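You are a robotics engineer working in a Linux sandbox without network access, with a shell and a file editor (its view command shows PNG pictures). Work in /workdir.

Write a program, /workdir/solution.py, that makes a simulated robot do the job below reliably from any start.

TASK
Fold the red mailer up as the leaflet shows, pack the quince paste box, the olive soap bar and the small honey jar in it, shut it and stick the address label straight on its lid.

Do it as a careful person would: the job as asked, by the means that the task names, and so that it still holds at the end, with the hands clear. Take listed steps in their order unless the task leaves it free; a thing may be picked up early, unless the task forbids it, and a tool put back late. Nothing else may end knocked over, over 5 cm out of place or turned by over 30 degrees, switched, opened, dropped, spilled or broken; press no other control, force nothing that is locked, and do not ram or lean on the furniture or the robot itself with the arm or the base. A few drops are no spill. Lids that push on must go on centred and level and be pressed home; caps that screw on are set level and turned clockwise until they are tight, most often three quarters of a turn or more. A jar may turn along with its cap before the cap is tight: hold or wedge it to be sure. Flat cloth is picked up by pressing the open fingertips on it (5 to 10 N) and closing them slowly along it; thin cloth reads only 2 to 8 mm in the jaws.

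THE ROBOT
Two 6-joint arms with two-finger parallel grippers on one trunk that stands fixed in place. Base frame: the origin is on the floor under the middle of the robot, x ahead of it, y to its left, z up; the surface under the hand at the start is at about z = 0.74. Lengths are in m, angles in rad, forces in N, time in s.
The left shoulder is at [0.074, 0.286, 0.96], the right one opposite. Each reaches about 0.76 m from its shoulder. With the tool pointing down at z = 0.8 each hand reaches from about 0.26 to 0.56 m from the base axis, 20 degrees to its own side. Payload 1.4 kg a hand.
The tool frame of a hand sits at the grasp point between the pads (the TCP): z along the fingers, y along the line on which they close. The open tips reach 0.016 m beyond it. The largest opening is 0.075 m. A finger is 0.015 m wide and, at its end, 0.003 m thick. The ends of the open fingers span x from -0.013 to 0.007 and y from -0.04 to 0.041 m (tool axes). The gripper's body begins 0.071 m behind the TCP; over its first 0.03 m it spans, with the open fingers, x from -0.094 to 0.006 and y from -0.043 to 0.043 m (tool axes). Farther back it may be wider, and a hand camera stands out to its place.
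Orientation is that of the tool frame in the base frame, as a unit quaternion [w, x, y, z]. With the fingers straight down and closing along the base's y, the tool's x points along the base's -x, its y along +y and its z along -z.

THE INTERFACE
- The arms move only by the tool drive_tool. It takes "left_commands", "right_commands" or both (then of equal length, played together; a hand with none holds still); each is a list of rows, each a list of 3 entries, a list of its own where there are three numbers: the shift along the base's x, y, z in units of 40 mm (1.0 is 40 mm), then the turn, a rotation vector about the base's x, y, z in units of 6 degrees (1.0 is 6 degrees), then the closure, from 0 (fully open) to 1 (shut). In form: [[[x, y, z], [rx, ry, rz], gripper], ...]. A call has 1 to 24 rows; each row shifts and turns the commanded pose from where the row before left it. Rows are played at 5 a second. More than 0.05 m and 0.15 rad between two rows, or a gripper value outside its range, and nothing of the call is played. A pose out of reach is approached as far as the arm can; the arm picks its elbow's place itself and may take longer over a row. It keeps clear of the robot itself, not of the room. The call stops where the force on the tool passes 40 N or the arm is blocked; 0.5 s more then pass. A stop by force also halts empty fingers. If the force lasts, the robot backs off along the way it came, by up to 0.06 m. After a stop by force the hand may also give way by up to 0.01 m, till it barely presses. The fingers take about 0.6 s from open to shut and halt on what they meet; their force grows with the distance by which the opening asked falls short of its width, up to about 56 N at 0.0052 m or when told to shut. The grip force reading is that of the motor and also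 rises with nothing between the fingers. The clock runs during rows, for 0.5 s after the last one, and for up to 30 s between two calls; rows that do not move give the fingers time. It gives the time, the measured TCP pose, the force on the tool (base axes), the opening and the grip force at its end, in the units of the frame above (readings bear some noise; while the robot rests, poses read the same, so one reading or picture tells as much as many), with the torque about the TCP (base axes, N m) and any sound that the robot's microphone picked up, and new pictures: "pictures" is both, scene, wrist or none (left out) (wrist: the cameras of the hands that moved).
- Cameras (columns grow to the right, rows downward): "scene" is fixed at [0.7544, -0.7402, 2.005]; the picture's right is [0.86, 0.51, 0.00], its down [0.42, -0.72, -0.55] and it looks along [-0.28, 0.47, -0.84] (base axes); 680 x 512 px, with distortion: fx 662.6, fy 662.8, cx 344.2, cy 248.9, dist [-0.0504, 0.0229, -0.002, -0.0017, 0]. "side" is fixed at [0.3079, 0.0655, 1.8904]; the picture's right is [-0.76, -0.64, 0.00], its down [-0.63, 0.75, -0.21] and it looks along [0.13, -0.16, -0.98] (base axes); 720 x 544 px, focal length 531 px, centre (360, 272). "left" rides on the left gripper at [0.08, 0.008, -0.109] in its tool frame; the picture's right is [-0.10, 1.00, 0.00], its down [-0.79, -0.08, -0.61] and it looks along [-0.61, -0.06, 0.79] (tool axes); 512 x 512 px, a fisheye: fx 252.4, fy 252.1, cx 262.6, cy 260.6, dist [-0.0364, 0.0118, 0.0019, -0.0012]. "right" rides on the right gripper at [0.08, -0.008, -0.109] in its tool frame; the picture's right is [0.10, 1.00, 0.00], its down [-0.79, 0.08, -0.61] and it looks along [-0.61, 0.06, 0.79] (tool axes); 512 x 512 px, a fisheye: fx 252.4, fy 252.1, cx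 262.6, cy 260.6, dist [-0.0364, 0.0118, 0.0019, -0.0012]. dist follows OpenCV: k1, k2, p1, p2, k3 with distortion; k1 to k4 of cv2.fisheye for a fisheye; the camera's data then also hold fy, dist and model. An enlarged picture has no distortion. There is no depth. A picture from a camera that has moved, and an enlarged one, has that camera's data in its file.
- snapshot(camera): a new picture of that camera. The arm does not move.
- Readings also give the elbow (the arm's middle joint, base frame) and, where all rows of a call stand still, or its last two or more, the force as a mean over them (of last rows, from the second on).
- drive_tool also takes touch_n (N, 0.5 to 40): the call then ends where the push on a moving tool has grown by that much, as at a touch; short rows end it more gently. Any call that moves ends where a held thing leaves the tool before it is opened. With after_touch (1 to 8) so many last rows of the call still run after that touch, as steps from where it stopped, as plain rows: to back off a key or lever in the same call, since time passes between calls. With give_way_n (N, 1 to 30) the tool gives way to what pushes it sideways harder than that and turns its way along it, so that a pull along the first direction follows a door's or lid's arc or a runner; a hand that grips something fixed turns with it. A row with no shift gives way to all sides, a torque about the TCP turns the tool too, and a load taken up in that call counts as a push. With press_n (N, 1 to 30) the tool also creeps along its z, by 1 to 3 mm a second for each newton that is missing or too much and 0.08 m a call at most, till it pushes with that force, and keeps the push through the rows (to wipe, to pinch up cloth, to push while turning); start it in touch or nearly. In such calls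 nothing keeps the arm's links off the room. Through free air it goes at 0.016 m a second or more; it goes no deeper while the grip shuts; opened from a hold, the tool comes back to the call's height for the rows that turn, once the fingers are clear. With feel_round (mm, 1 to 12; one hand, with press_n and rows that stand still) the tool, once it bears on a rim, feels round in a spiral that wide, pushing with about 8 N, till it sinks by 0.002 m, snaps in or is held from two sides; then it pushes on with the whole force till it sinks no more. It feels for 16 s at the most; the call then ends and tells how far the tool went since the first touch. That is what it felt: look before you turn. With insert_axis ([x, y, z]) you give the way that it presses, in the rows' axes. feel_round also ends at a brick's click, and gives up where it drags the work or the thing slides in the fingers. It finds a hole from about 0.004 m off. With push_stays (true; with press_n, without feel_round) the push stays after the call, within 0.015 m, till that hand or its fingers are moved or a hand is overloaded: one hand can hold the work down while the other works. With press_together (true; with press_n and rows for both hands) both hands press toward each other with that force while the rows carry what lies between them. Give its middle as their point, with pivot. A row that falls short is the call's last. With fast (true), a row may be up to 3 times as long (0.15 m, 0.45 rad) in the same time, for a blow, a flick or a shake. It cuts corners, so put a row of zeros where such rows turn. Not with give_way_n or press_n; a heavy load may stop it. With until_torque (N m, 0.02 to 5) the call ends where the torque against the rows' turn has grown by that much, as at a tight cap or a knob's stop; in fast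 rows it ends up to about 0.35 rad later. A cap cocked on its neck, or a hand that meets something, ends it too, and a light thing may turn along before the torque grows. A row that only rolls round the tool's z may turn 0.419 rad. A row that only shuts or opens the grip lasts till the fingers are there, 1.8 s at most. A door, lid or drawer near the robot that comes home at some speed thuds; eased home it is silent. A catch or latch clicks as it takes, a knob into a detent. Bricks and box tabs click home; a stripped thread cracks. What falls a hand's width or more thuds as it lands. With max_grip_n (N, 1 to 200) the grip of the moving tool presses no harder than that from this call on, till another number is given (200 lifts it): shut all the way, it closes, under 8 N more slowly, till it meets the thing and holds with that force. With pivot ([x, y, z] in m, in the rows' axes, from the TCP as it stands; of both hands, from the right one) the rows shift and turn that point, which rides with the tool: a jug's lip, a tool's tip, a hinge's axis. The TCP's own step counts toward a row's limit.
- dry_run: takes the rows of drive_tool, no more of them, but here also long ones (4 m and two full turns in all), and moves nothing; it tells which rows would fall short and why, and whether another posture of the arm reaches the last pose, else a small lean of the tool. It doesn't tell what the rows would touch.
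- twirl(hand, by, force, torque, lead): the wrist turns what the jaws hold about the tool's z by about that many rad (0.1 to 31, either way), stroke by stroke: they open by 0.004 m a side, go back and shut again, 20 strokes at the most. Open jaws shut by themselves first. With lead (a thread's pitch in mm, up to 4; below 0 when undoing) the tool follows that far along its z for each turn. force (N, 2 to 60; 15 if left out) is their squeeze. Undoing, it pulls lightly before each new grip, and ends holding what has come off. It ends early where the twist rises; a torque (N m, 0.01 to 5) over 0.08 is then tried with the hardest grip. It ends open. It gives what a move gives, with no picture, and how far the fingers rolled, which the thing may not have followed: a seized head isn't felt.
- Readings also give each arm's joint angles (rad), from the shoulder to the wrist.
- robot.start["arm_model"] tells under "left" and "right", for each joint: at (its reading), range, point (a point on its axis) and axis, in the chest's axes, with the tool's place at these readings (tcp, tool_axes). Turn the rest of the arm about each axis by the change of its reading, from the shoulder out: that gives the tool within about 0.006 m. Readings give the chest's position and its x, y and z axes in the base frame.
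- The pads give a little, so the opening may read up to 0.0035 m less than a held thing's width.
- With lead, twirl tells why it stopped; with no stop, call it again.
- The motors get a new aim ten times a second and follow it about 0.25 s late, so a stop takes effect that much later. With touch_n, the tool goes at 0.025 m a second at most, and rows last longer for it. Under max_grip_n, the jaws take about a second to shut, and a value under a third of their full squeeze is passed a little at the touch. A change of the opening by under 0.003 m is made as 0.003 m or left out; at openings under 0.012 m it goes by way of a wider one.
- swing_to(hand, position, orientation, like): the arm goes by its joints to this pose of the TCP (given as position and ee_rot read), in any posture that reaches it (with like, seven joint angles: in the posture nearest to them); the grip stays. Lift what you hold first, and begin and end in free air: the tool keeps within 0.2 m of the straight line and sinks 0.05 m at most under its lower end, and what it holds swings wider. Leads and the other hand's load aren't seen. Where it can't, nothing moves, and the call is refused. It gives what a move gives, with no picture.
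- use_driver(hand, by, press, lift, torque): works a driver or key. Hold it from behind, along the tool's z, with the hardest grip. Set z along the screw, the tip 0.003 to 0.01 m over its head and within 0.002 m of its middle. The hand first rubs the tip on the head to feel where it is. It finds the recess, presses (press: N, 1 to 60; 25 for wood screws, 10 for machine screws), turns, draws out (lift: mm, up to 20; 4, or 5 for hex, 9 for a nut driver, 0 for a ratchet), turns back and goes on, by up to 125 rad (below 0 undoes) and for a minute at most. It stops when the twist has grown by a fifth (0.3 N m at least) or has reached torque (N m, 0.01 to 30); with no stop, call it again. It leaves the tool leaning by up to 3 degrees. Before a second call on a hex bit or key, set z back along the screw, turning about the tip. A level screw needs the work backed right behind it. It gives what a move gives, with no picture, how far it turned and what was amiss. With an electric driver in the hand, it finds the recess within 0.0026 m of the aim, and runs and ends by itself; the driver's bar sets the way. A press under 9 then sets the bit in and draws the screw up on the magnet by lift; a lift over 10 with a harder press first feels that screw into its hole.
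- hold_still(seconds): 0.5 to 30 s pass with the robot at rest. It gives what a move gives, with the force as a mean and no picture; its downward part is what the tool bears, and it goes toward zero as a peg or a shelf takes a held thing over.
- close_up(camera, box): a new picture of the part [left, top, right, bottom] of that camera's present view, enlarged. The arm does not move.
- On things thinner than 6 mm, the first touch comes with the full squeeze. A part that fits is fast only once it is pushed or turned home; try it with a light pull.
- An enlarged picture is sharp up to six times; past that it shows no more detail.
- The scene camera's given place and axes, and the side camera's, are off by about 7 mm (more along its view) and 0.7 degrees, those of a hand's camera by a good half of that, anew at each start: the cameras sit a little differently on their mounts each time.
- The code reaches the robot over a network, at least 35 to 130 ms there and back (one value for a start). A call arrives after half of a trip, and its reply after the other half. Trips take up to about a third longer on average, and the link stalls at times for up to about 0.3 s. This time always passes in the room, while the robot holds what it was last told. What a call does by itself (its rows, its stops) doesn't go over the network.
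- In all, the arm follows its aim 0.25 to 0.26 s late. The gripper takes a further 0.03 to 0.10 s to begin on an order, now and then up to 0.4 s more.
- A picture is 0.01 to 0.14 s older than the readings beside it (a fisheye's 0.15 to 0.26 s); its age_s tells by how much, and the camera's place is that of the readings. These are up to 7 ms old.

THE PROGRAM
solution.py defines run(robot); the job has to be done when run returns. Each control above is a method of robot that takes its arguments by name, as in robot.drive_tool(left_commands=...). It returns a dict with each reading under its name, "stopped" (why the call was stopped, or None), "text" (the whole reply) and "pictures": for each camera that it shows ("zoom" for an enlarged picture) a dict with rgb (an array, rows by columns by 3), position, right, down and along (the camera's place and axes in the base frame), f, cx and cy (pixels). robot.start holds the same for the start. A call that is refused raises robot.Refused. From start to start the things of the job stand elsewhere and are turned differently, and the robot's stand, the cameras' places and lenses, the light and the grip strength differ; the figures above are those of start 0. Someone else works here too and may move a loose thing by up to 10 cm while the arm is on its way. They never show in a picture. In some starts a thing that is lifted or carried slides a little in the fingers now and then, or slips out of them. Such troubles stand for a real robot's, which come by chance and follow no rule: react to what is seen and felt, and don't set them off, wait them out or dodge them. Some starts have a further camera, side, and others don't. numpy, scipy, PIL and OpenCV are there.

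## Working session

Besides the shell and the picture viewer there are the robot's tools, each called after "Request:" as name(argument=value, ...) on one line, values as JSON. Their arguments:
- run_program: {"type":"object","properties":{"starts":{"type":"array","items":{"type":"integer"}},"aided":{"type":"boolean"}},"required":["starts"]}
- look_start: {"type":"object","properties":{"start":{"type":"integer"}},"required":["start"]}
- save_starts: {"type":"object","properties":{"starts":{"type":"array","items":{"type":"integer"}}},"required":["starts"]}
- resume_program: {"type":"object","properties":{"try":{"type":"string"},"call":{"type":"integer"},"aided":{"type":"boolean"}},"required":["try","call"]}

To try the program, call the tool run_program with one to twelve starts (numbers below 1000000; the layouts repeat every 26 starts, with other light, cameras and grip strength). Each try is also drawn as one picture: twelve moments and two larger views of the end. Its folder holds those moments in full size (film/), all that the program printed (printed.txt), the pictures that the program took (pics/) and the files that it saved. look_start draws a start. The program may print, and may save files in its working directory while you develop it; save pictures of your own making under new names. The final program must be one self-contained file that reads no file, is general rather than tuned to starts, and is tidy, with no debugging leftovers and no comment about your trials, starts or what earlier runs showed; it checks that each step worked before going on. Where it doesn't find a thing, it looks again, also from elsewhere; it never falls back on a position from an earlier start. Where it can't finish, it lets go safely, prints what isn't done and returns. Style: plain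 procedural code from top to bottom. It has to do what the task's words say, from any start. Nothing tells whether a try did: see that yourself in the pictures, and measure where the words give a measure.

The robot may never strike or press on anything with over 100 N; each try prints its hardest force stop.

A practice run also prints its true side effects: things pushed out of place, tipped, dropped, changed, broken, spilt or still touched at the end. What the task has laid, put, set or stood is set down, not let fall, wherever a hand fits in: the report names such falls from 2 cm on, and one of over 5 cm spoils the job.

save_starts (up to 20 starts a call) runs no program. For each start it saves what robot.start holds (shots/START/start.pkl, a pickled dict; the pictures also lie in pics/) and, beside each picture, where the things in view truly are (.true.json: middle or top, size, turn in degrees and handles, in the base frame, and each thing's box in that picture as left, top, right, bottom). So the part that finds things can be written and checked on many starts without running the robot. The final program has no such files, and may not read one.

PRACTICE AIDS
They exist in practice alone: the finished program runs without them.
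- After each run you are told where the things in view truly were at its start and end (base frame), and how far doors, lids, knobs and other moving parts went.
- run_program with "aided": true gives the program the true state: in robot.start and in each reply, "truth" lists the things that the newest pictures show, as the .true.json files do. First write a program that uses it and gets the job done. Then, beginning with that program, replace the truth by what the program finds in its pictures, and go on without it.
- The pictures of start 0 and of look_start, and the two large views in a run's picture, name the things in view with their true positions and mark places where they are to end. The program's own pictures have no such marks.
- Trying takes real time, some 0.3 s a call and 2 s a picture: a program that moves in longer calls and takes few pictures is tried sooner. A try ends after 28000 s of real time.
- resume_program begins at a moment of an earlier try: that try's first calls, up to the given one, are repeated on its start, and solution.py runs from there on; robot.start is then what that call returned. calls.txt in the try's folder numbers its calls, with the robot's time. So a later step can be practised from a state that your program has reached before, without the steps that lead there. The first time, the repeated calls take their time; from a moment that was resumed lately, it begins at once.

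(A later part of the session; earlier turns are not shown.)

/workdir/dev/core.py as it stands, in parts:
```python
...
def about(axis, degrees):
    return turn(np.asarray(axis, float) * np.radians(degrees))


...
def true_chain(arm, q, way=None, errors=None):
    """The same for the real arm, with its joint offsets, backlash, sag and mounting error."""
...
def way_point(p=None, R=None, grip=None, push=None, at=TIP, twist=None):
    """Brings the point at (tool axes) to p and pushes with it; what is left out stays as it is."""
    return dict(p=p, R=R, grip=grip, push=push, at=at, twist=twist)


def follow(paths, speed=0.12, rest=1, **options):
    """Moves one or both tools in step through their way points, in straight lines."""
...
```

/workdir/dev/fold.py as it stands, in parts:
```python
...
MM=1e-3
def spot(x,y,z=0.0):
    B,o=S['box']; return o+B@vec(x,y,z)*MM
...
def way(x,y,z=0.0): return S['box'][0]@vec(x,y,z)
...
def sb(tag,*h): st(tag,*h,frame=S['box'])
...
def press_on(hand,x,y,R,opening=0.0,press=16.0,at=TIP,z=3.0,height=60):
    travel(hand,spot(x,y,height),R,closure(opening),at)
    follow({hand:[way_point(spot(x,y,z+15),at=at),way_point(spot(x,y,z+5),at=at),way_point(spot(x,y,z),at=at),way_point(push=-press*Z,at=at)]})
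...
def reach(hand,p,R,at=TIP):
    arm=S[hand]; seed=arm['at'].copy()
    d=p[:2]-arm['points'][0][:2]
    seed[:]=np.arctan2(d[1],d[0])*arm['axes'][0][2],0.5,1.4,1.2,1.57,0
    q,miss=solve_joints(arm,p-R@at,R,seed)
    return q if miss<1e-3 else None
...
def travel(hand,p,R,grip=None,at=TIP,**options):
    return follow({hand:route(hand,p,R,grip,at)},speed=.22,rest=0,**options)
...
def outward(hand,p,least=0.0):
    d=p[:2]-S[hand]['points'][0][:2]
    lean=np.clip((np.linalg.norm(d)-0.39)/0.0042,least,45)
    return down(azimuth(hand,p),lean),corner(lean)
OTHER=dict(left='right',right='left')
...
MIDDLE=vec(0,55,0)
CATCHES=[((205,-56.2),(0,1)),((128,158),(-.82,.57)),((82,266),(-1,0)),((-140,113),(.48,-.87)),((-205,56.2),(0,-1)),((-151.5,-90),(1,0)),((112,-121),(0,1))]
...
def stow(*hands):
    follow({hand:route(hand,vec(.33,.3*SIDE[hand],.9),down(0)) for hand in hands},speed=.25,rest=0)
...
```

```bash
cd /workdir; cat dev/core.py; cat dev/fold.py; cat dev/dbg.py
```

```text
import cv2
import numpy as np
from scipy.ndimage import map_coordinates
from scipy.optimize import least_squares
from scipy.spatial.transform import Rotation

HANDS = ('left', 'right')
TABLE = 0.74
X, Y, Z = np.eye(3)
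S = {}


class Trouble(Exception):
    """The job cannot go on."""


class Balked(Exception):
    """A step did not go as planned and has to be begun again."""


# ---------------------------------------------------------------- geometry

def vec(*parts):
    return np.array(parts, float)


def unit(v):
    return np.asarray(v, float) / np.linalg.norm(v)


def cross(a, b):
    return np.stack([a[..., 1] * b[..., 2] - a[..., 2] * b[..., 1],
                     a[..., 2] * b[..., 0] - a[..., 0] * b[..., 2],
                     a[..., 0] * b[..., 1] - a[..., 1] * b[..., 0]], -1)


def turn(v):
    """Rotation matrix of a rotation vector."""
    return cv2.Rodrigues(np.asarray(v, float))[0]


def turn_of(R):
    return Rotation.from_matrix(R).as_rotvec()


def about(axis, degrees):
    return turn(np.asarray(axis, float) * np.radians(degrees))


def nearest_rotation(M):
    u, _, vt = np.linalg.svd(M)
    return u @ vt


def wrap(degrees, period=360.0):
    return (degrees + period / 2) % period - period / 2


def tool_axes(along, closing):
    """Tool orientation with the fingers along one direction, closing along another."""
    z = unit(along)
    y = unit(closing - z * (z @ closing))
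    return np.column_stack([cross(y, z), y, z])


def down(yaw=0.0, lean=0.0, roll=0.0):
    """Fingers down, the back of the hand toward yaw; lean swings the tips that way, roll to its left."""
    return about(Z, yaw) @ about(X, roll) @ about(Y, -lean) @ np.diag([-1.0, 1.0, -1.0])


# ---------------------------------------------------------------- arm model

JOINTS = [0, 1, 3, 4, 5, 6]
STIFFNESS = vec(80, 80, 80, 10, 10, 10)
BACKLASH = vec(3.6, 1.6, 1.1, 3.9, 4.0, 4.0) * 1e-3
SAG = vec(0, 0.5, 0, 8.0, 8.0, 0) * 1e-3
LAG_UP = vec(6.5, 23, 12.5, 18, 16, 15) * 1e-3
LAG_DOWN = vec(3.5, 20.5, 21, 14, 15, 14) * 1e-3


def new_arm(start, hand):
    model, chest = start['arm_model'][hand], np.array(start['chest position'])
    axes = np.array(model['axis'])[JOINTS]
    low, high = np.array(model['range'])[JOINTS].T
    arm = dict(hand=hand, at=np.array(model['at'])[JOINTS], low=low, high=high,
               points=np.array(model['point'])[JOINTS] + chest,
               axes=axes / np.linalg.norm(axes, axis=1)[:, None],
               tcp=np.array(model['tcp']) + chest, R=nearest_rotation(np.array(model['tool_axes']).T),
               errors=np.zeros(18), way=np.zeros(6), trim=np.zeros(6), grip=0.0, push=np.zeros(3), twist=np.zeros(3),
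               lag_up=LAG_UP.copy(), lag_down=LAG_DOWN.copy())
    arm['aim'] = np.array(start[hand + '_joint angles'])[JOINTS]
    arm['sent'] = arm['aim'].copy()
    arm['goal'] = chain(arm, arm['aim'])[:2]
    return arm


def chain(arm, q):
    """Tool pose, joint points and joint axes of the ideal arm."""
    R, t = np.eye(3), np.zeros(3)
    points, axes = np.empty((6, 3)), np.empty((6, 3))
    for i in range(6):
        points[i], axes[i] = R @ arm['points'][i] + t, R @ arm['axes'][i]
        R = R @ turn(arm['axes'][i] * (q[i] - arm['at'][i]))
        t = points[i] - R @ arm['points'][i]
    return R @ arm['tcp'] + t, R @ arm['R'], points, axes


def true_chain(arm, q, way=None, errors=None):
    """The same for the real arm, with its joint offsets, backlash, sag and mounting error."""
    errors = arm['errors'] if errors is None else errors
    way = arm['way'] if way is None else way
    p, R, points, axes = chain(arm, q)
    weight = (axes * cross(p + R @ vec(-0.044, 0, -0.1) - points, -9.0 * Z)).sum(1)
    p, R, points, axes = chain(arm, q + errors[:6] - BACKLASH * way + SAG * weight)
    B, foot = turn(errors[6:9]), arm['points'][0]
    shift = foot + errors[9:12] - B @ foot
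    return B @ p + shift, B @ R, points @ B.T + shift, axes @ B.T


def solve_joints(arm, p, R, seed=None):
    """Joint readings at which the real tool has this pose, and by how far it is missed."""
    q = (arm['aim'] if seed is None else seed).copy()
    for _ in range(30):
        at, axes_now, points, axes = true_chain(arm, q)
        miss = np.r_[p - at, 0.1 * turn_of(R @ axes_now.T)]
        if np.linalg.norm(miss) < 1e-4:
            break
        J = np.vstack([cross(axes, at - points).T, 0.1 * axes.T])
        free = np.ones(6, bool)
        for _ in range(2):
            step = free * (J.T @ np.linalg.solve((J * free) @ J.T + 2e-5 * np.eye(6), miss))
            free &= ~(((q <= arm['low'] + 0.0301) & (step < 0)) | ((q >= arm['high'] - 0.0301) & (step > 0)))
        moved = np.clip(q + step * min(1.0, 0.4 / (np.abs(step).max() + 1e-9)), arm['low'] + 0.03, arm['high'] - 0.03)
        if np.abs(moved - q).max() < 1e-4:
            break
        q = moved
    return q, np.linalg.norm(miss)


def joints(hand):
    return np.array(S['reading'][hand + '_joint angles'])[JOINTS]


def pose(hand):
    """Where the tool really is."""
    return true_chain(S[hand], joints(hand))[:2]


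def aimed(hand):
    """Where the tool was last told to be."""
    return S[hand]['goal']


def width(hand):
    return S['reading'][hand + '_gripper_width']


def force(hand):
    return np.array(S['reading'].get(hand + '_mean force', S['reading'][hand + '_ft_force']))


# ---------------------------------------------------------------- moving

TIP = vec(-0.002, 0, 0.014)


def order(arm, goal, push, twist):
    """Motor order that brings the tool to a pose against the joints' friction and adds a push and twist there."""
    q, miss = solve_joints(arm, *goal)
    S['miss'] = max(S.get('miss', 0), miss)
    way = np.clip(arm['way'] + (q - arm['aim']) / 0.004, -1, 1)
    arm['trim'] = arm['trim'] * np.exp(-np.abs(q - arm['aim']) / 0.1 - np.abs(way - arm['way']))
    q = q + BACKLASH * (way - arm['way'])
    arm.update(aim=q, way=way, goal=goal, push=push, twist=twist)
    p, _, points, axes = true_chain(arm, q)
    lag = way * np.where(way > 0, arm['lag_up'], arm['lag_down'])
    wanted = q + lag + arm['trim'] + (cross(axes, p - points) @ push + axes @ twist) / STIFFNESS
    return np.clip(wanted, arm['low'] + 0.002, arm['high'] - 0.002)


def send(orders, grips, **options):
    """Plays joint orders of one or both arms as rows of drive_tool."""
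    rows = {hand: [] for hand in orders}
    for i in range(len(next(iter(orders.values())))):
        parts = 1
        for hand in orders:
            p0, R0 = chain(S[hand], S[hand]['sent'])[:2]
            p1, R1 = chain(S[hand], orders[hand][i])[:2]
            size = max(np.linalg.norm(p1 - p0) / 0.046, np.linalg.norm(turn_of(R1 @ R0.T)) / 0.14)
            parts = max(parts, int(np.ceil(size)))
        for hand in orders:
            first = S[hand]['sent']
            p0, R0 = chain(S[hand], first)[:2]
            for k in range(1, parts + 1):
                p1, R1 = chain(S[hand], first + (orders[hand][i] - first) * k / parts)[:2]
                rows[hand].append([((p1 - p0) / 0.04).tolist(), (np.degrees(turn_of(R1 @ R0.T)) / 6).tolist(),
                                   float(np.clip(grips[hand][i], 0, 1))])
                p0, R0 = p1, R1
            S[hand]['sent'], S[hand]['grip'] = orders[hand][i], grips[hand][i]
    count = len(next(iter(rows.values())))
    for i in range(0, count, 24):
        extra = {key: value for key, value in options.items() if key != 'pictures' or i + 24 >= count}
        S['reading'] = S['robot'].drive_tool(**{hand + '_commands': rows[hand][i:i + 24] for hand in rows}, **extra)
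        short = [hand for hand in orders if hand + ' hand out of reach' in S['reading']['text']]
        if S['reading']['stopped'] or short:
            for hand in orders:
                start_afresh(hand, told=bool(S['reading']['stopped']))
            raise Balked('the arm was held up')


def start_afresh(hand, told):
    """After a stop or a row that fell short: makes the measured pose the commanded one."""
    if not told:
        S['reading'] = S['robot'].swing_to(hand=hand, position=S['reading'][hand + '_position'],
                                           orientation=S['reading'][hand + '_ee_rot'])
    S[hand].update(sent=joints(hand), aim=joints(hand), goal=pose(hand), way=np.zeros(6), trim=np.zeros(6),
                   push=np.zeros(3), twist=np.zeros(3))


def way_point(p=None, R=None, grip=None, push=None, at=TIP, twist=None):
    """Brings the point at (tool axes) to p and pushes with it; what is left out stays as it is."""
    return dict(p=p, R=R, grip=grip, push=push, at=at, twist=twist)


def follow(paths, speed=0.12, rest=1, **options):
    """Moves one or both tools in step through their way points, in straight lines."""
    orders, grips = {hand: [] for hand in paths}, {hand: [] for hand in paths}
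    for i in range(max(len(path) for path in paths.values())):
        legs, count = {}, 1
        for hand, path in paths.items():
            if i >= len(path):
                continue
            arm, at = S[hand], path[i]['at']
            p, R = arm['goal']
            a = dict(p=p + R @ at, R=R, grip=(grips[hand] or [arm['grip']])[-1], push=arm['push'], twist=arm['twist'])
            b = {**a, **{key: value for key, value in path[i].items() if value is not None}}
            if path[i]['push'] is not None and path[i]['twist'] is None:
                b['twist'] = cross(b['R'] @ at, b['push'])
            legs[hand] = a, b, turn_of(b['R'] @ R.T)
            size = max(np.linalg.norm(b['p'] - a['p']), 0.25 * np.linalg.norm(legs[hand][2]))
            count = max(count, int(np.ceil(max(size / (0.2 * speed), np.linalg.norm(b['push'] - a['push']) / 6) - 0.01)))
        for t in np.arange(1, count + 1) / count:
            for hand in paths:
                if hand not in legs:
                    orders[hand].append((orders[hand] or [S[hand]['sent']])[-1])
                    grips[hand].append((grips[hand] or [S[hand]['grip']])[-1])
                    continue
                a, b, spin = legs[hand]
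                now = {key: a[key] + t * (b[key] - a[key]) for key in ('p', 'grip', 'push', 'twist')}
                R = turn(t * spin) @ a['R']
                orders[hand].append(order(S[hand], (now['p'] - R @ b['at'], R), now['push'], now['twist']))
                grips[hand].append(now['grip'])
    for hand in paths:
        orders[hand] += orders[hand][-1:] * rest
        grips[hand] += grips[hand][-1:] * rest
    return send(orders, grips, **options)


def move(hand, p=None, R=None, grip=None, push=None, at=TIP, **options):
    return follow({hand: [way_point(p, R, grip, push, at)]}, **options)


def settle(*hands, within=0.001, tries=3):
    """Takes out what friction has left of the error, in free air."""
    for _ in range(tries):
        orders = {}
        for hand in hands:
            arm = S[hand]
            if np.linalg.norm(pose(hand)[0] - aimed(hand)[0]) < within:
                continue
            error = arm['aim'] - joints(hand)
            back = (np.abs(error) > 0.0025) & (error * arm['way'] < 0)
            arm['trim'] = np.where(back, 0.0, arm['trim'] + error * (error * arm['way'] >= 0))
            arm['way'] = np.where(back, np.sign(error), arm['way'])
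            arm['trim'] -= back * 0.15 * arm['way'] * arm['lag_up']
            arm['aim'] = solve_joints(arm, *arm['goal'])[0]
            orders[hand] = [order(arm, arm['goal'], arm['push'], arm['twist'])] * 2
        if not orders:
            return
        send(orders, {hand: [S[hand]['grip']] * 2 for hand in orders})


def tip(hand, at=TIP):
    p, R = pose(hand)
    return p + R @ at
from dbg import *
MM=1e-3
def spot(x,y,z=0.0):
    B,o=S['box']; return o+B@vec(x,y,z)*MM
def held(yaw=0.0,lean=0.0,roll=0.0):
    return S['box'][0]@down(yaw,lean,roll)
def way(x,y,z=0.0): return S['box'][0]@vec(x,y,z)
def box_frame(x,y,yaw): return about(Z,yaw),vec(x,y,TABLE)
def box_pose():
    B,o=S['box']; return vec(o[0],o[1],np.degrees(np.arctan2(B[1,0],B[0,0])))
PIV={'front wall':(0,-61.5),'back wall':(0,61.5),'left outer wall':(-98.3,0),'right outer wall':(98.3,0)}
def true_box():
    T=S['robot'].truth; m=T['red mailer']; n=m['n']; yaw=[m['yaw']]; c=np.array(m['centre'][:2])
    if all(k in T and T[k]['n']==n for k in('left outer wall','right outer wall')):
        d=np.array(T['right outer wall']['pivot'])-T['left outer wall']['pivot']; yaw+=[m['yaw']+wrap(np.degrees(np.arctan2(d[1],d[0]))-m['yaw'])]*2
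    S['box']=box_frame(*c,np.mean(yaw))
def sb(tag,*h): st(tag,*h,frame=S['box'])
def closure(opening): return 1-opening/75.0
def corner(lean):
    return vec(np.interp(lean,[-4,4],[-0.009,0.006]),0,0.014)

def press_on(hand,x,y,R,opening=0.0,press=16.0,at=TIP,z=3.0,height=60):
    travel(hand,spot(x,y,height),R,closure(opening),at)
    follow({hand:[way_point(spot(x,y,z+15),at=at),way_point(spot(x,y,z+5),at=at),way_point(spot(x,y,z),at=at),way_point(push=-press*Z,at=at)]})
def let_go(hand,height=0.06,at=TIP):
    p,R=aimed(hand)
    follow({hand:[way_point(push=0*Z,at=at),way_point(p+R@at+height*Z,at=at)]},speed=.12,rest=0)
def drag(hand,target,at=TIP,press=9.0,lean=None):
    B0,o0=S['box']; start=box_pose(); p,R=aimed(hand); rel=B0.T@(p+R@at-o0); Rr=B0.T@R
    d=np.array(target)-start; n=int(max(abs(d[2])/10,np.hypot(*d[:2])/.03))+1; path=[way_point(push=-press*Z,at=at)]
    for t in np.arange(1,n+1)/n:
        B,o=box_frame(*(start+t*d)); path.append(way_point(o+B@rel,B@Rr,push=-press*Z,at=at))
    follow({hand:path},speed=.1); S['box']=B,o

def lift_edge(hand,hinge,out,length,R,top=45,grip_n=6,press=19):
    side=np.sign(R[:,1]@out); axis=cross(out,Z); gap=(0.075-length)/2
    TIP=corner(np.degrees(np.arcsin(-R[2,0])))
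    inner=TIP-side*0.039*Y
    pin=hinge-out*(gap+0.0015)+0.003*Z
    R0=about(axis,-2.3)@R
    travel(hand,pin+0.05*Z,R0,0,inner)
    follow({hand:[way_point(pin+0.008*Z,at=inner)]},speed=.1); settle(hand)
    follow({hand:[way_point(pin,at=inner),way_point(push=-press*Z,at=TIP-side*0.027*Y)]},speed=.04)
    inner=TIP-side*(0.039-gap/2)*Y
    follow({hand:[way_point(pin,R0,1,at=inner)]},rest=3,max_grip_n=grip_n); sb('shut',hand)
    follow({hand:[way_point(pin,about(axis,a)@R,push=-press*Z,at=inner) for a in (10,25,top)]},speed=.12); sb('rolled',hand)
    w=width(hand)
    follow({hand:[way_point(grip=0,at=inner),way_point(push=0*Z,at=inner),way_point(pin+0.02*Z,at=inner),way_point(pin+0.06*Z,R,at=inner)]},speed=.12,max_grip_n=200,rest=0); sb('released',hand)
    return w
def arc(hinge,out,r,a,R,moment=0.0,off=4.5,grip=1):
    t=np.radians(a); along=out*np.cos(t)+Z*np.sin(t); normal=Z*np.cos(t)-out*np.sin(t)
    p=hinge+0.0015*Z+(along*r-normal*off)*MM
    p[2]=max(p[2],TABLE+0.004)
    return way_point(p,R,grip,normal*moment/(r*MM))


def reach(hand,p,R,at=TIP):
    arm=S[hand]; seed=arm['at'].copy()
    d=p[:2]-arm['points'][0][:2]
    seed[:]=np.arctan2(d[1],d[0])*arm['axes'][0][2],0.5,1.4,1.2,1.57,0
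    q,miss=solve_joints(arm,p-R@at,R,seed)
    return q if miss<1e-3 else None
def route(hand,p,R,grip=None,at=TIP):
    arm=S[hand]; q=reach(hand,p,R,at); p0,R0=aimed(hand); p0=p0+R0@at
    if q is None: q=solve_joints(arm,p-R@at,R)[0]; raise Trouble(f'unreachable {hand} {p*1000}')
    n=int(np.abs(q-arm['aim']).max()/0.4)+1
    return [way_point(p0+t*(p-p0),true_chain(arm,arm['aim']+t*(q-arm['aim']))[1] if t<1 else R,grip,0*Z,at) for t in np.arange(1,n+1)/n]
def travel(hand,p,R,grip=None,at=TIP,**options):
    return follow({hand:route(hand,p,R,grip,at)},speed=.22,rest=0,**options)
def azimuth(hand,p):
    d=p[:2]-S[hand]['points'][0][:2]; return np.degrees(np.arctan2(d[1],d[0]))
def outward(hand,p,least=0.0):
    d=p[:2]-S[hand]['points'][0][:2]
    lean=np.clip((np.linalg.norm(d)-0.39)/0.0042,least,45)
    return down(azimuth(hand,p),lean),corner(lean)
OTHER=dict(left='right',right='left')
SIDE=dict(left=1,right=-1)
MIDDLE=vec(0,55,0)
CATCHES=[((205,-56.2),(0,1)),((128,158),(-.82,.57)),((82,266),(-1,0)),((-140,113),(.48,-.87)),((-205,56.2),(0,-1)),((-151.5,-90),(1,0)),((112,-121),(0,1))]
def stroke_plan(hand,pivot,point,inward,spin):
    """How far this hand can turn the blank by pushing one point of its rim"""
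    best=[]
    start=point-0.015*inward
    if start[0]<0.345 or SIDE[hand]*(point[1]-pivot[1])<0.07: return best
    yaw=np.degrees(np.arctan2(inward[1],inward[0]))+90
    for flip in (0,180):
      for lean in (0,20,-15):
        path=[]
        for a in np.linspace(0,spin,int(abs(spin)/7)+2):
            T=about(Z,a); p=pivot+T@(point-0.003*inward-pivot); R=T@down(yaw+flip,lean)
            if p[0]<0.27 or SIDE[hand]*(p[1]-pivot[1])<0.07 or reach(hand,p+0.03*Z,R,corner(lean)) is None: break
            path.append((a,p,R,corner(lean)))
        if len(path)>len(best)+bool(best): best=path
    return best
def turn_blank(spin):
    pivot=spot(*MIDDLE); m=vec(np.sign(spin),1,1); plans=[]
    for hand in HANDS:
        for (x,y),(u,v) in CATCHES:
            inward=way(*(vec(u,v,0)*m)); plans.append((stroke_plan(hand,pivot,spot(*(vec(x,y,0)*m)),inward,spin),hand,inward))
    path,hand,inward=max(plans,key=lambda plan:len(plan[0])); print('stroke',hand,path[-1][0],path[0][1]*1000,path[-1][1]*1000)
    R,at=outward(OTHER[hand],pivot,15)
    _,p,Rp,tip_at=path[0]
    press_on(OTHER[hand],*MIDDLE[:2],R,0,4,at)
    travel(hand,p-0.012*inward+0.06*Z,Rp,1,tip_at)
    follow({hand:[way_point(p-0.012*inward+0.008*Z,at=tip_at),way_point(p-0.012*inward,push=-2*Z,at=tip_at)]},speed=.1); sb('down',hand)
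    follow({hand:[way_point(p,R_,push=about(Z,a)@inward*2.5-2*Z,at=tip_at) for a,p,R_,_ in path]},speed=.1); sb('pushed',hand,OTHER[hand])
    a=path[-1][0]; back=about(Z,a)@inward
    follow({hand:[way_point(tip(hand,tip_at)-0.01*back+0.01*Z,push=0*Z,at=tip_at),way_point(path[-1][1]+0.07*Z,at=tip_at)],
            OTHER[hand]:[way_point(push=0*Z,at=at),way_point(pivot+0.07*Z,at=at)]},speed=.15,rest=0)
    stow(*HANDS)
def shift_blank(move_by):
    c=spot(*MIDDLE,)+0.003*Z; hand='left' if c[1]+move_by[1]/2>0 else 'right'
    end=c+1.4*move_by; R,at=outward(hand,max(c,end,key=lambda p:np.linalg.norm(p[:2]-S[hand]['points'][0][:2])))
    press_on(hand,*MIDDLE[:2],R,0,4,at)
    follow({hand:[way_point(push=2.2*unit(move_by)-4*Z,at=at),way_point(end,at=at)]},speed=.08); sb('shifted',hand)
    follow({hand:[way_point(tip(hand,at),push=0*Z,at=at),way_point(tip(hand,at)+0.06*Z,at=at)]},rest=0)
    stow(hand)
def stow(*hands):
    follow({hand:route(hand,vec(.33,.3*SIDE[hand],.9),down(0)) for hand in hands},speed=.25,rest=0)
def place_blank(x,y,yaw):
    for i in range(8):
        true_box(); spin=wrap(yaw-box_pose()[2]); B,o=box_frame(x,y,yaw); d=o+B@MIDDLE*MM-spot(*MIDDLE); print('place',box_pose()*[1000,1000,1],d*1000)
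        if np.linalg.norm(d)>(.015 if abs(spin)<3 else .03): shift_blank(d)
        elif abs(spin)>=3: turn_blank(spin)
        else: return
import pickle, time, copy, os
from core import *
np.set_printoptions(precision=1,suppress=True,linewidth=220)
class Spy:
    def __init__(s,robot,n0=0): s._r=robot; s.n=n0; s.log=[]; s.start=robot.start; s.Refused=robot.Refused; s.truth={}; s.t0=time.time(); s.note(robot.start)
    def note(s,r):
        for t in r.get('truth',[]): s.truth[t['name'].replace('red mailer ','')]=dict(t,n=s.n)
    def __getattr__(s,k):
        f=getattr(s._r,k)
        def g(**a):
            r=f(**a); s.n+=1; s.note(r); r.pop('truth',None)
            s.log.append(dict(n=s.n,call=k,r={x:y for x,y in r.items() if x!='pictures'},arms={h:{x:np.copy(S[h][x]) for x in('aim','sent','way','push','trim')} for h in HANDS if h in S}))
            if r.get('stopped'): print('  !! call',s.n,'stopped',r['stopped'])
            for line in r.get('text','').split('\n'):
                if 'out of reach' in line and k!='dry_run': print('  !! call',s.n,line[:260])
            for x in r:
                if 'sound' in x or 'heard' in x: print('  ~~ call',s.n,x,r[x])
            return r
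        return g
def begin(robot,ck=None):
    if ck:
        d=pickle.load(open(ck,'rb')); S.update(d); S['robot']=Spy(robot,d['n']); S['reading']={**S['reading'],**robot.start}
    else:
        S['robot']=Spy(robot); S['reading']=robot.start; S['start']=robot.start
        for h in HANDS: S[h]=new_arm(robot.start,h)
def ck(name):
    d={k:v for k,v in S.items() if k!='robot'}; d['n']=S['robot'].n
    pickle.dump(d,open(f'ck_{name}.pkl','wb')); print(f'== ck {name} call {d["n"]} t={S["reading"].get("time_s")} real={time.time()-S["robot"].t0:.0f}')
def end(): pickle.dump(S['robot'].log,open('log.pkl','wb'))
SH=dict(zip(['front wall','back wall','left front ear','right front ear','left back ear','right back ear','left outer wall','left wall top','left inner wall','right outer wall','right wall top','right inner wall','lid','left lid wing','right lid wing','tuck flap'],'F B lf rf lb rb LO LT LI RO RT RI lid lw rw tk'.split()))
def angles():
    T=S['robot'].truth; n=max([t['n'] for t in T.values()]+[0]); s=' '.join(f"{v}={T[k]['now']:.0f}" for k,v in SH.items() if k in T and T[k]['n']==n and abs(T[k]['now'])>0.5)
    m=T.get('red mailer')
    return s+(f" box{(np.array(m['centre'])*1000).round().astype(int).tolist()} y{m['yaw']:.0f} t{m['tilt']}" if m else '')
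def st(tag,*hands,frame=None):
    s=f'[{S["robot"].n}] {tag}:'
    for h in hands:
        p,R=pose(h); a=aimed(h)[0]; B,o=frame if frame else (np.eye(3),np.zeros(3))
        s+=f' {h[0]} {B.T@(tip(h)-o)*1000} e{B.T@(p-a)*1000} r{B.T@np.degrees(turn_of(R@aimed(h)[1].T))} F{B.T@force(h)} w{width(h)*1000:.1f}'
    print(' '.join(s.split()),angles(),f'MISS{S["miss"]*1000:.0f}' if S.get('miss',0)>1e-3 else ''); S['miss']=0
def zoom(cam,p,half):
    c=S['start']['pictures'][cam]; v=np.array(p)-c['position']; z=v@c['along']; u=v@c['right']/z*c['f']+c['cx']; w=v@c['down']/z*c['f']+c['cy']; hw=half/z*c['f']
    H,W=c['rgb'].shape[:2]
    return S['robot'].close_up(camera=cam,box=[max(0,int(u-hw*1.33)),max(0,int(w-hw)),min(W,int(u+hw*1.33)),min(H,int(w+hw))])
def main(f):
    def run(robot):
        try: f(robot)
        except (Balked,Trouble) as e:
            import traceback; print(''.join(traceback.format_tb(e.__traceback__)[1:3]),repr(e))
        finally: end()
    return run
def setup6(robot):
    begin(robot); E=pickle.load(open('/workdir/dev/err6.pkl','rb'))
    for h in HANDS: S[h]['errors']=E[h]; S[h]['goal']=pose(h)
```

```bash
cd /workdir; cat dev/vis.py; cat dev/t7.py; cat dev/lay.py; ls pics
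```

```text
import numpy as np, cv2
from kin import *
from scipy.ndimage import map_coordinates
HALF=[(0,300),(62,300),(69.7,298.5),(76.1,294.1),(80.5,287.7),(82,280),(82,244.3),(87.5,244.3),(87.5,237),(140.3,218.2),(140.3,177.5),(130,160.3),(116,142.7),(103,132.2),(96,128.8),(87.5,127),(87.5,124.6),(95.3,124.6),(95.3,122),(127.6,119.7),(151.5,106.5),(151.5,70),(147.5,66),(147.5,62.4),(161.5,62.4),(161.5,58.4),(228.3,55),(228.3,-55),(161.5,-58.4),(161.5,-62.4),(147.5,-62.4),(147.5,-66),(151.5,-70),(151.5,-106.5),(127.6,-119.7),(95.3,-122),(95.3,-124.4),(12,-124.4),(0,-124.4)]
OUT=np.array(HALF+[(-x,y) for x,y in HALF[-2:0:-1]])/1000
def samples(step=0.006):
    P=[];N=[]
    for a,b in zip(OUT,np.roll(OUT,-1,0)):
        L=np.linalg.norm(b-a)
        if L<0.012 : continue
        t=(b-a)/L
        for s in np.linspace(0.004,L-0.004,max(1,int(L/step))):
            P.append(a+s*t); N.append([-t[1],t[0]])
    return np.array(P),np.array(N)
def camR(c):
    u,_,v=np.linalg.svd(np.array([c['right'],c['down'],c['along']]).T); return u@v
def proj(c,X):
    """X in camera axes"""
    x,y,z=X[...,0],X[...,1],X[...,2]; k=c.get('dist'); fy=c.get('fy',c['f'])
    if c.get('model')=='fisheye':
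        r=np.hypot(x,y)+1e-12; t=np.arctan2(r,z); t2=t*t
        s=t*(1+t2*(k[0]+t2*(k[1]+t2*(k[2]+t2*k[3]))))/r; a,b=x*s,y*s
    else:
        z=np.maximum(z,1e-3); a,b=x/z,y/z
        if k is not None:
            r2=np.minimum(a*a+b*b,1.5); s=1+r2*(k[0]+r2*(k[1]+r2*k[4]))
            a,b=a*s+2*k[2]*a*b+k[3]*(r2+2*a*a),b*s+k[2]*(r2+2*b*b)+2*k[3]*a*b
    return np.stack([c['f']*a+c['cx'],fy*b+c['cy']],-1)
def redness(rgb):
    f=cv2.GaussianBlur(rgb.astype('f4'),(0,0),0.6)
    return (f[...,0]-2*f[...,1]+f[...,2])/(f.sum(-1)+30),f.sum(-1)/3
def fit_flat(c,Rc,pc,Rm,pm,ranges=(25,15,8,4,3,3),dbg=None):
    """camera pose (Rc,pc) refined so that the blank at (Rm,pm) fits"""
    red,lum=redness(c['rgb']); P,N=samples(); P3=np.c_[P,np.full(len(P),0.0015)]@Rm.T+pm; N3=np.c_[N,np.zeros(len(P))]@Rm.T
    H,W=red.shape
    for rg in ranges:
        X=(P3-pc)@Rc; u=proj(c,X); T3=np.cross(N3,Rm[:,2]); t=proj(c,(P3+T3*1e-3-pc)@Rc)-u
        n=np.c_[t[:,1],-t[:,0]]; n/=np.linalg.norm(n,axis=1)[:,None]; n*=np.sign(((proj(c,(P3+N3*1e-3-pc)@Rc)-u)*n).sum(1))[:,None]
        s=np.arange(-rg-3,rg+3.01,0.5); S=u[:,None]+s[None,:,None]*n[:,None]
        pr=map_coordinates(red,[S[...,1],S[...,0]],order=1,mode='nearest'); pl=map_coordinates(lum,[S[...,1],S[...,0]],order=1,mode='nearest')
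        g=pr[:,4:-8]-pr[:,8:-4]; g=g*(pl[:,12:]>0.62*pl[:,:-12]); k=g.argmax(1); i=np.arange(len(P)); k=np.clip(k,1,g.shape[1]-2)
        a,b_,d=g[i,k-1],g[i,k],g[i,k+1]; off=s[k+6]+0.5*np.clip(0.5*(a-d)/np.minimum(a-2*b_+d,-1e-6),-1,1)
        ok=(b_>0.04)&(u[:,0]>rg)&(u[:,0]<W-rg)&(u[:,1]>rg)&(u[:,1]<H-rg)&(pr[i,k]>0.17)
        tgt=u+off[:,None]*n
        for it in range(4):
            X=(P3-pc)@Rc; u=proj(c,X); r=((tgt-u)*n).sum(1); Jm=np.zeros((len(P),6))
            for j in range(6):
                e=np.zeros(3); e[j%3]=1e-5
                X2=(P3-pc-e)@Rc if j<3 else (P3-pc)@(rotv(e)@Rc)
                Jm[:,j]=((proj(c,X2)-u)*n).sum(1)/1e-5
            sc=max(0.5,rg/6); w=ok/(1+(r/sc)**2)
            A=Jm.T@(Jm*w[:,None])/sc**2+np.diag([1/.02**2]*3+[1/.1**2]*3); dx=np.linalg.solve(A,Jm.T@(w*r)/sc**2)
            pc=pc+dx[:3]; Rc=rotv(dx[3:])@Rc
    if dbg is not None:
        im=cv2.resize(c['rgb'][:,:,::-1],None,fx=2,fy=2)
        for a,o,rr in zip(u,ok,r): cv2.circle(im,(int(a[0]*2+1),int(a[1]*2+1)),1,(0,255,0) if o and abs(rr)<1 else (255,0,0),-1)
        cv2.imwrite(dbg,im)
    return Rc,pc,int((ok&(abs(r)<1)).sum()),float(np.median(np.abs(r[ok]))),np.linalg.inv(A)
import pickle,sys; sys.path.insert(0,'dev')
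from dbg import *
O=pickle.load(open('dev/cal6.pkl','rb')); st6=pickle.load(open('shots/6/start.pkl','rb')); E={}
for h in HANDS:
    arm=new_arm(st6,h); o=[x for x in O if x['h']==h]
    for x in o:
        import kin; x['way']=-np.tanh((x['q']-kin.Arm(st6,h).ik(x['cmd'][0],x['cmd'][1],x['q'])[0])/0.005)
    def res(v):
        out=[]
        for x in o:
            p0,R0=chain(arm,x['q'])[:2]; p,R=true_chain(arm,x['q'],x['way'],v)[:2]
            Rc=R@turn(v[15:18])@R0.T@x['Rc0']; pc=p+R@(R0.T@(x['pc0']-p0)+v[12:15]); e=np.r_[pc-x['pc'],turn_of(Rc@x['Rc'].T)]
            out.append(np.r_[(e[:3]+np.cross(e[3:],p-pc))/0.001,e[3:]/0.003])
        return np.r_[np.ravel(out),v/np.array([.01,.01,.01,.05,.05,.05]+[.02]*3+[.01]*3+[.004]*3+[.007]*3)]
    r=least_squares(res,np.zeros(18)); print(r.cost,r.x*1000); E[h]=r.x
pickle.dump(E,open('dev/err6.pkl','wb'))
import json,glob,sys,pickle; sys.path.insert(0,'dev')
import numpy as np, cv2
from vis import OUT,proj,camR
def truth(n):
    T={}
    for f in glob.glob(f'shots/{n}/pics/*.true.json'):
        for t in json.load(open(f))['things']: T[t['name']]=t
    return T
if __name__=='__main__':
  ims=[]
  for n in range(20):
    s=pickle.load(open(f'shots/{n}/start.pkl','rb')); T=truth(n)
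    c=s['pictures']['side']; K=0.004
    ys,xs=np.meshgrid(np.arange(.66,-.66,-K),np.arange(.95,0.05,-K))
    P=np.stack([xs,ys,0*xs+.74],-1); u=proj(c,(P-c['position'])@camR(c)).astype('f4')
    im=cv2.remap(c['rgb'][:,:,::-1],u[...,0],u[...,1],1)
    px=lambda p:np.stack([(.66-p[...,1])/K,(.95-p[...,0])/K],-1).round().astype(np.int32)
    def rect(t,sz=None,off=(0,0),col=(255,255,0)):
        a=np.radians(t['yaw']); R=np.array([[np.cos(a),-np.sin(a)],[np.sin(a),np.cos(a)]]); sz=sz or t['size'][:2]
        q=(np.array([[1,1],[1,-1],[-1,-1],[-1,1]])*np.array(sz)/2+off)@R.T+t['centre'][:2]; cv2.polylines(im,[px(q)],True,col,1)
    for k in('quince paste box','olive soap bar','small honey jar','address label'):
        if k in T: rect(T[k])
    if 'address label' in T: rect(T['address label'],(.12,.118),(0,.04),(0,255,0))
    m=T['red mailer']; a=np.radians(m['yaw']); R=np.array([[np.cos(a),-np.sin(a)],[np.sin(a),np.cos(a)]]); cv2.polylines(im,[px(OUT@R.T+m['centre'][:2])],True,(0,255,255),1)
    for x in(.2,.4,.6,.8):
        for y in(-.4,-.2,0,.2,.4): cv2.circle(im,tuple(map(int,px(np.array([x,y])))),1,(255,0,0),-1)
    cv2.putText(im,str(n),(3,14),0,.5,(255,255,255),2); ims.append(im)
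  cv2.imwrite('pics/lay.png',np.vstack([np.hstack(ims[i:i+5]) for i in range(0,20,5)]))
f10.png
f11.png
f12.png
f13.png
f14.png
f15.png
f16.png
f17.png
f18.png
f19.png
f21.png
f22.png
f23.png
f24.png
f25.png
f26.png
f27.png
f28.png
f29.png
f30.png
f31.png
f32.png
f33.png
f34.png
f35.png
f36.png
f4.png
f5.png
f6.png
f7.png
f8.png
f9.png
lay.png
m.png
m2.png
ov0.png
ov12.png
ov16.png
ov4.png
ov8.png
rect.png
s6.png
```

View /workdir/pics/lay.png

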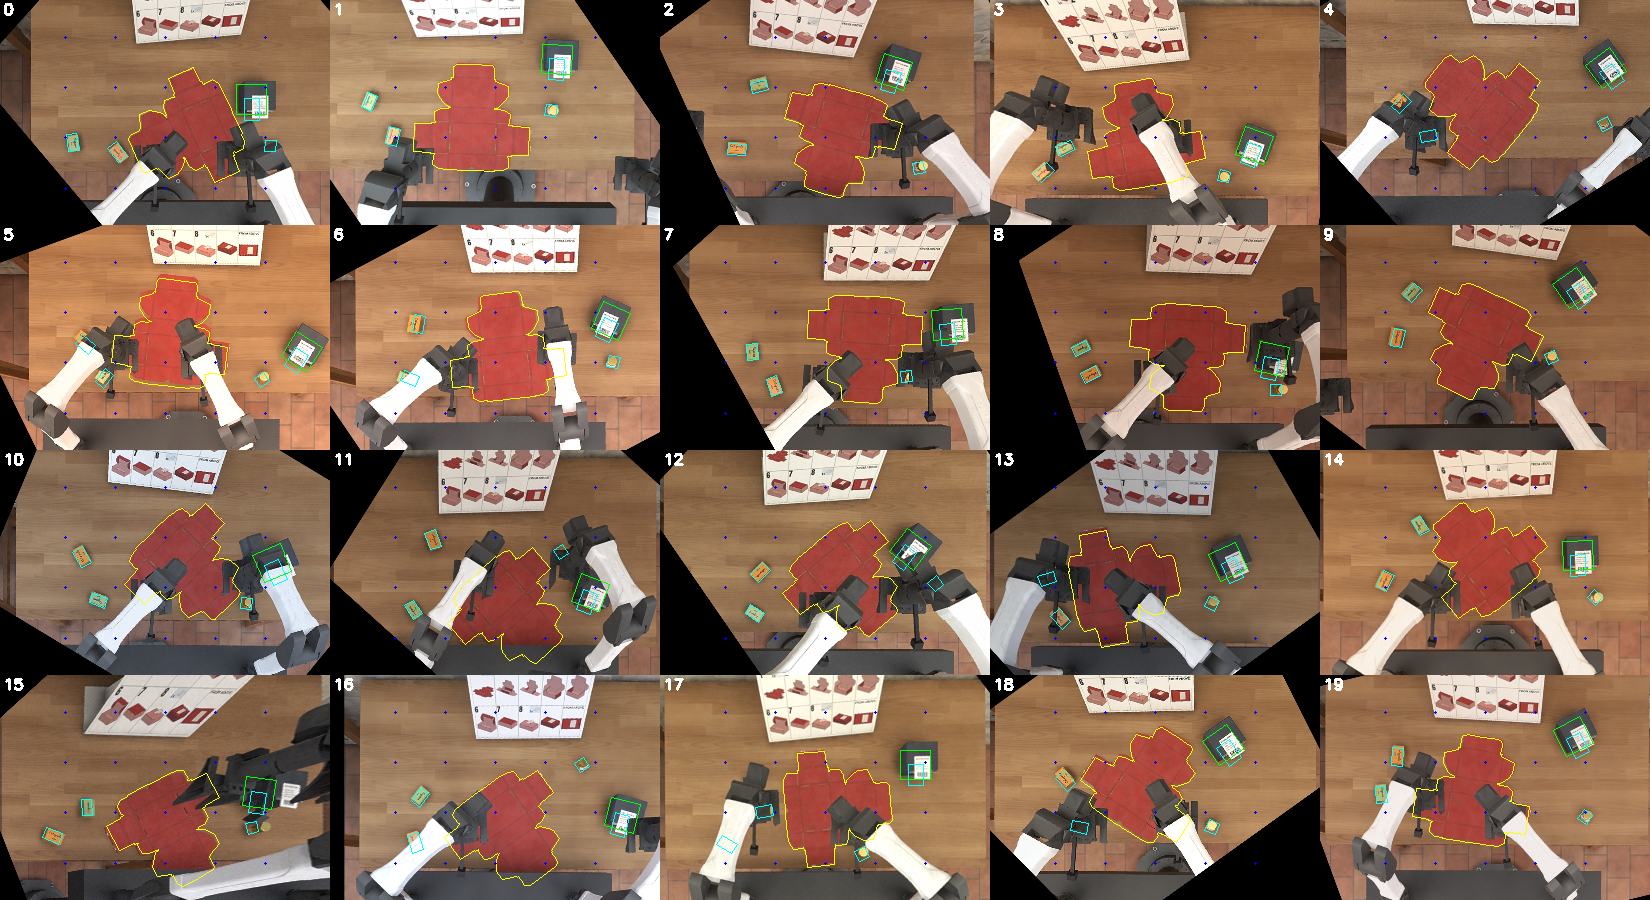

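View /workdir/start0/pics/000_scene.png

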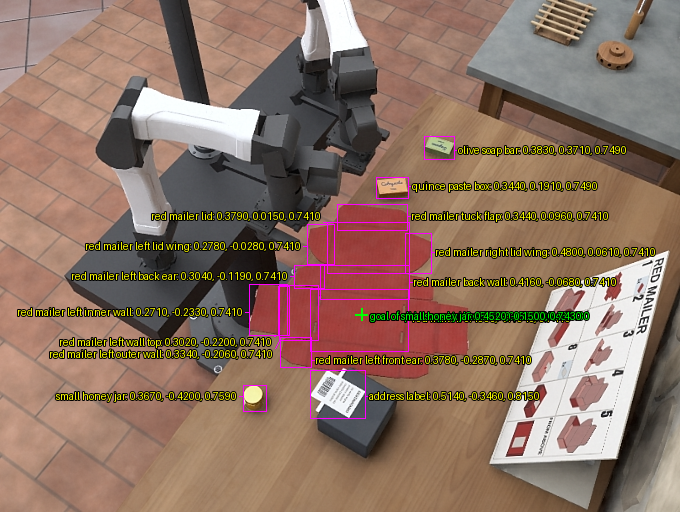

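```bash
cd /workdir; python3 - <<'E'
import re
s=open('dev/fold.py').read()
a=s.index('def stroke_plan'); b=s.index('def shift_blank')
new='''BALLS=np.array([(-2,0,6,9),(-15,0,-20,22),(-30,0,-45,36),(-44,0,-85,55),(-44,0,-130,57),(-44,0,-180,52),(-44,0,-230,50),(30,0,-115,18),(80,0,-125,28)])*MM
def balls(hand,q):
    p,R,points,_=true_chain(S[hand],q)
    arm=np.linspace(points[3],points[2],5)
    return np.vstack([p+BALLS[:,:3]@R.T,arm]),np.r_[BALLS[:,3],[.045]*5]
def clearance(hand,q,other=None):
    a,ra=balls(hand,q); b,rb=balls(OTHER[hand],S[OTHER[hand]]['aim'] if other is None else other)
    return (np.linalg.norm(a[:,None]-b,axis=2)-ra[:,None]-rb).min()
def stroke_plan(hand,pivot,holder,point,inward,spin):
    """How far this hand can turn the blank by pulling one point of its rim round"""
    path=[]
    if (point-0.015*inward)[0]<0.345: return path
    for a in np.linspace(0,spin,int(abs(spin)/7)+2):
        T=about(Z,a); p=pivot+T@(point-0.005*inward-pivot); R,at=outward(hand,p)
        q=reach(hand,p+0.03*Z,R,at)
        if p[0]<0.27 or q is None or clearance(hand,q,holder)<0.03 or (T@inward)@R[:,0]<-0.5: break
        path.append((a,p,R,T@inward))
    return path
def turn_blank(spin):
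    pivot=spot(*MIDDLE); m=vec(np.sign(spin),1,1); hand='left' if spin>0 else 'right'
    R,at=outward(OTHER[hand],pivot,20); holder=reach(OTHER[hand],pivot,R,at)
    path=max([stroke_plan(hand,pivot,holder,spot(*(vec(x,y,0)*m)),way(*(vec(u,v,0)*m)),spin) for (x,y),(u,v) in CATCHES],key=len)
    print('stroke',hand,path[-1][0],path[0][1]*1000,path[-1][1]*1000)
    press_on(OTHER[hand],*MIDDLE[:2],R,0,4,at)
    _,p,Rp,inward=path[0]
    travel(hand,p-0.012*inward+0.06*Z,Rp,1)
    follow({hand:[way_point(p-0.012*inward+0.010*Z),way_point(p-0.012*inward+0.002*Z,push=-2*Z)]},speed=.1); sb('down',hand)
    follow({hand:[way_point(p+0.002*Z,R_,push=u*2-2*Z) for a,p,R_,u in path]},speed=.1); sb('pushed',hand,OTHER[hand])
    follow({hand:[way_point(tip(hand)-0.01*path[-1][3]+0.01*Z,push=0*Z),way_point(path[-1][1]+0.07*Z)],
            OTHER[hand]:[way_point(push=0*Z,at=at),way_point(pivot+0.07*Z,at=at)]},speed=.15,rest=0)
    stow(*HANDS)
'''
s=s[:a]+new+s[b:]
s=s.replace("for hand in hands},speed=.25,rest=0)","for hand in hands},speed=.25,rest=0,pictures='scene')")
open('dev/fold.py','w').write(s)
E
grep -n "true_box" dev/fold.py | head; sed -n 1,30p runs/023_start6/printed.txt | cut -c1-250
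```

```text
12:def true_box():
122:        true_box(); spin=wrap(yaw-box_pose()[2]); B,o=box_frame(x,y,yaw); d=o+B@MIDDLE*MM-spot(*MIDDLE); print('place',box_pose()*[1000,1000,1],d*1000)
place [380.  -51.  -84.1] [-34.7  50.4   0. ]
[4] shifted: r [-79.4 21.4 5.6] e[0.4 1.4 0.3] r[ 0.4 -0.4 -0.4] F[ 7.6 -5.9 6.4] w0.0  box[358, -14, 741] y-84 t0 
place [358.  -14.  -84.1] [-12.7  13.4   0. ]
stroke left 77.64532798181182 [458.5 138.5 740. ] [279.   67.8 740. ]
  !! call 9 left hand out of reach, approached as far as the arm can: row 10 (row 10: the arm would meet the other arm; short by 0.006 m and 0.035 rad)
  File "solution.py", line 7, in run
    stow(*HANDS); place_blank(.40,-.05,0)
                  ~~~~~~~~~~~^^^^^^^^^^^^
  File "/workdir/dev/fold.py", line 124, in place_blank
    elif abs(spin)>=3: turn_blank(spin)
                       ~~~~~~~~~~^^^^^^
 Balked('the arm was held up')
```

```bash
cd /workdir; sed -i "s/rest=0,pictures='scene')/rest=0)/" dev/fold.py; echo ok
```

```text
ok
```

Request:
run_program(starts=[6], aided=true)

```text
start 6: the program ran to its end; ended at 38 s after 18 calls; force stops 0; side effects: fp box is still touched; picture: runs/024_start6/film.png
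truly, at the start (base frame, m): red mailer middle [0.38, -0.051, 0.741], turned -84.0 degrees; quince paste box middle [0.555, 0.309, 0.749], turned 170.0 degrees; red mailer inside top [0.384, -0.051, 0.743], turned -84.0 degrees; olive soap bar middle [0.338, 0.341, 0.749], turned 68.0 degrees; small honey jar middle [0.404, -0.472, 0.759], turned -104.0 degrees; address label middle [0.532, -0.446, 0.815], turned -114.0 degrees; red mailer left front ear middle [0.276, 0.062, 0.741], turned to -0.0 degrees (shut 90.0, open 0.0); red mailer right inner wall middle [0.4, -0.249, 0.741], turned to 0.0 degrees (shut 90.0, open 0.0); red mailer right wall top middle [0.397, -0.215, 0.741], turned to 0.0 degrees (shut 90.0, open 0.0); red mailer right outer wall middle [0.393, -0.18, 0.741], turned to 0.0 degrees (shut 90.0, open 0.0); red mailer right front ear middle [0.301, -0.182, 0.741], turned to -0.0 degrees (shut 90.0, open 0.0); red mailer left outer wall middle [0.367, 0.078, 0.741], turned to 0.0 degrees (shut 90.0, open 0.0); red mailer left wall top middle [0.363, 0.113, 0.741], turned to 0.0 degrees (shut 90.0, open 0.0); red mailer left inner wall middle [0.36, 0.147, 0.741], turned to 0.0 degrees (shut 90.0, open 0.0); red mailer front wall middle [0.288, -0.06, 0.741], turned to 0.0 degrees (shut 90.0, open 0.0); red mailer right back ear middle [0.484, -0.163, 0.741], turned to 0.0 degrees (shut 90.0, open 0.0)
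truly, at the end (base frame, m): red mailer middle [0.356, -0.048, 0.741], turned -51.0 degrees; quince paste box middle [0.555, 0.309, 0.749], turned 170.0 degrees; red mailer inside top [0.36, -0.046, 0.743], turned -51.0 degrees; olive soap bar middle [0.338, 0.341, 0.749], turned 68.0 degrees; small honey jar middle [0.404, -0.472, 0.759], turned -104.0 degrees; address label middle [0.532, -0.446, 0.815], turned -114.0 degrees; red mailer back wall middle [0.429, 0.011, 0.741], turned to 0.0 degrees (shut 90.0, open 0.0); red mailer right lid wing middle [0.57, -0.017, 0.742], turned to 0.0 degrees (shut 90.0, open 0.0); red mailer tuck flap middle [0.568, 0.123, 0.742], turned to 0.0 degrees (shut 90.0, open 0.0); red mailer lid middle [0.5, 0.068, 0.741], turned to 0.0 degrees (shut 90.0, open 0.0); red mailer left back ear middle [0.351, 0.105, 0.742], turned to 0.0 degrees (shut 90.0, open 0.0); red mailer right back ear middle [0.505, -0.086, 0.742], turned to 0.1 degrees (shut 90.0, open 0.0); red mailer left outer wall middle [0.275, 0.053, 0.742], turned to 0.4 degrees (shut 90.0, open 0.0); red mailer right outer wall middle [0.438, -0.149, 0.742], turned to 0.0 degrees (shut 90.0, open 0.0); red mailer front wall middle [0.284, -0.106, 0.742], turned to 0.0 degrees (shut 90.0, open 0.0); red mailer left wall top middle [0.253, 0.08, 0.742], turned to -0.0 degrees (shut 90.0, open 0.0)
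truly, parts that move: red mailer left front ear turns from 90 (shut) to 0 (open) degrees: -0 at the start, -0 to -0 on the way, 0 at the end; red mailer right inner wall turns from 90 (shut) to 0 (open) degrees: 0 at the start, 0 to 0 on the way, 0 at the end; red mailer right wall top turns from 90 (shut) to 0 (open) degrees: 0 at the start, 0 to 0 on the way, -0 at the end; red mailer right outer wall turns from 90 (shut) to 0 (open) degrees: 0 at the start, 0 to 0 on the way, 0 at the end; red mailer right front ear turns from 90 (shut) to 0 (open) degrees: -0 at the start, -0 to -0 on the way, 0 at the end; red mailer left outer wall turns from 90 (shut) to 0 (open) degrees: 0 at the start, 0 to 0.4 on the way, 0.4 at the end; red mailer left wall top turns from 90 (shut) to 0 (open) degrees: 0 at the start, 0 to 0 on the way, -0 at the end; red mailer left inner wall turns from 90 (shut) to 0 (open) degrees: 0 at the start, 0 to 0 on the way, 0 at the end
place [380.  -51.  -84.1] [-34.7  50.4   0. ]
[4] shifted: r [-80.2 21.4 5.7] e[-0.4 1.4 0.4] r[ 0.5 -0.4 -0.3] F[ 8.2 -6.5 5. ] w0.0  box[356, -12, 741] y-84 t0 
place [356.  -12.  -84.1] [-10.7  11.3   0. ]
stroke left 38.813534281406476 [395.8 198.2 740. ] [270.9 143.7 740. ]
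[10] down: l [-204.9 66.3 2.8] e[ 0.1 -6.6 0.8] r[-1.2 0.2 -0.3] F[0.4 1.9 8.7] w0.0  box[356, -12, 741] y-84 t0 
[11] pushed: l [-160.3 -59.9 2.6] e[3.2 8.3 0.5] r[ 1.7 -0.6 0.4] F[ 2.4 8.6 -1.2] w0.0 r [-3.1 54.3 5.1] e[ 1.1 -6.6 -0.5] r[-1.2 -0.5 0.7] F[0.5 0. 9.4] w0.0  box[356, -48, 742] y-51 t0 
place [356.  -48.  -51.1] [ 1.2 18.5  0. ]
stroke left 51.13563193446123 [617.7  51.2 740. ] [485.8 197.5 740. ]
  !! call 17 left hand out of reach, approached as far as the arm can: row 4 (row 4: the arm would meet the other arm; short by 0.009 m and 0.017 rad)
  File "solution.py", line 7, in run
    stow(*HANDS); place_blank(.40,-.05,0)
                  ~~~~~~~~~~~^^^^^^^^^^^^
  File "/workdir/dev/fold.py", line 124, in place_blank
    elif abs(spin)>=3: turn_blank(spin)
                       ~~~~~~~~~~^^^^^^
 Balked('the arm was held up')
```

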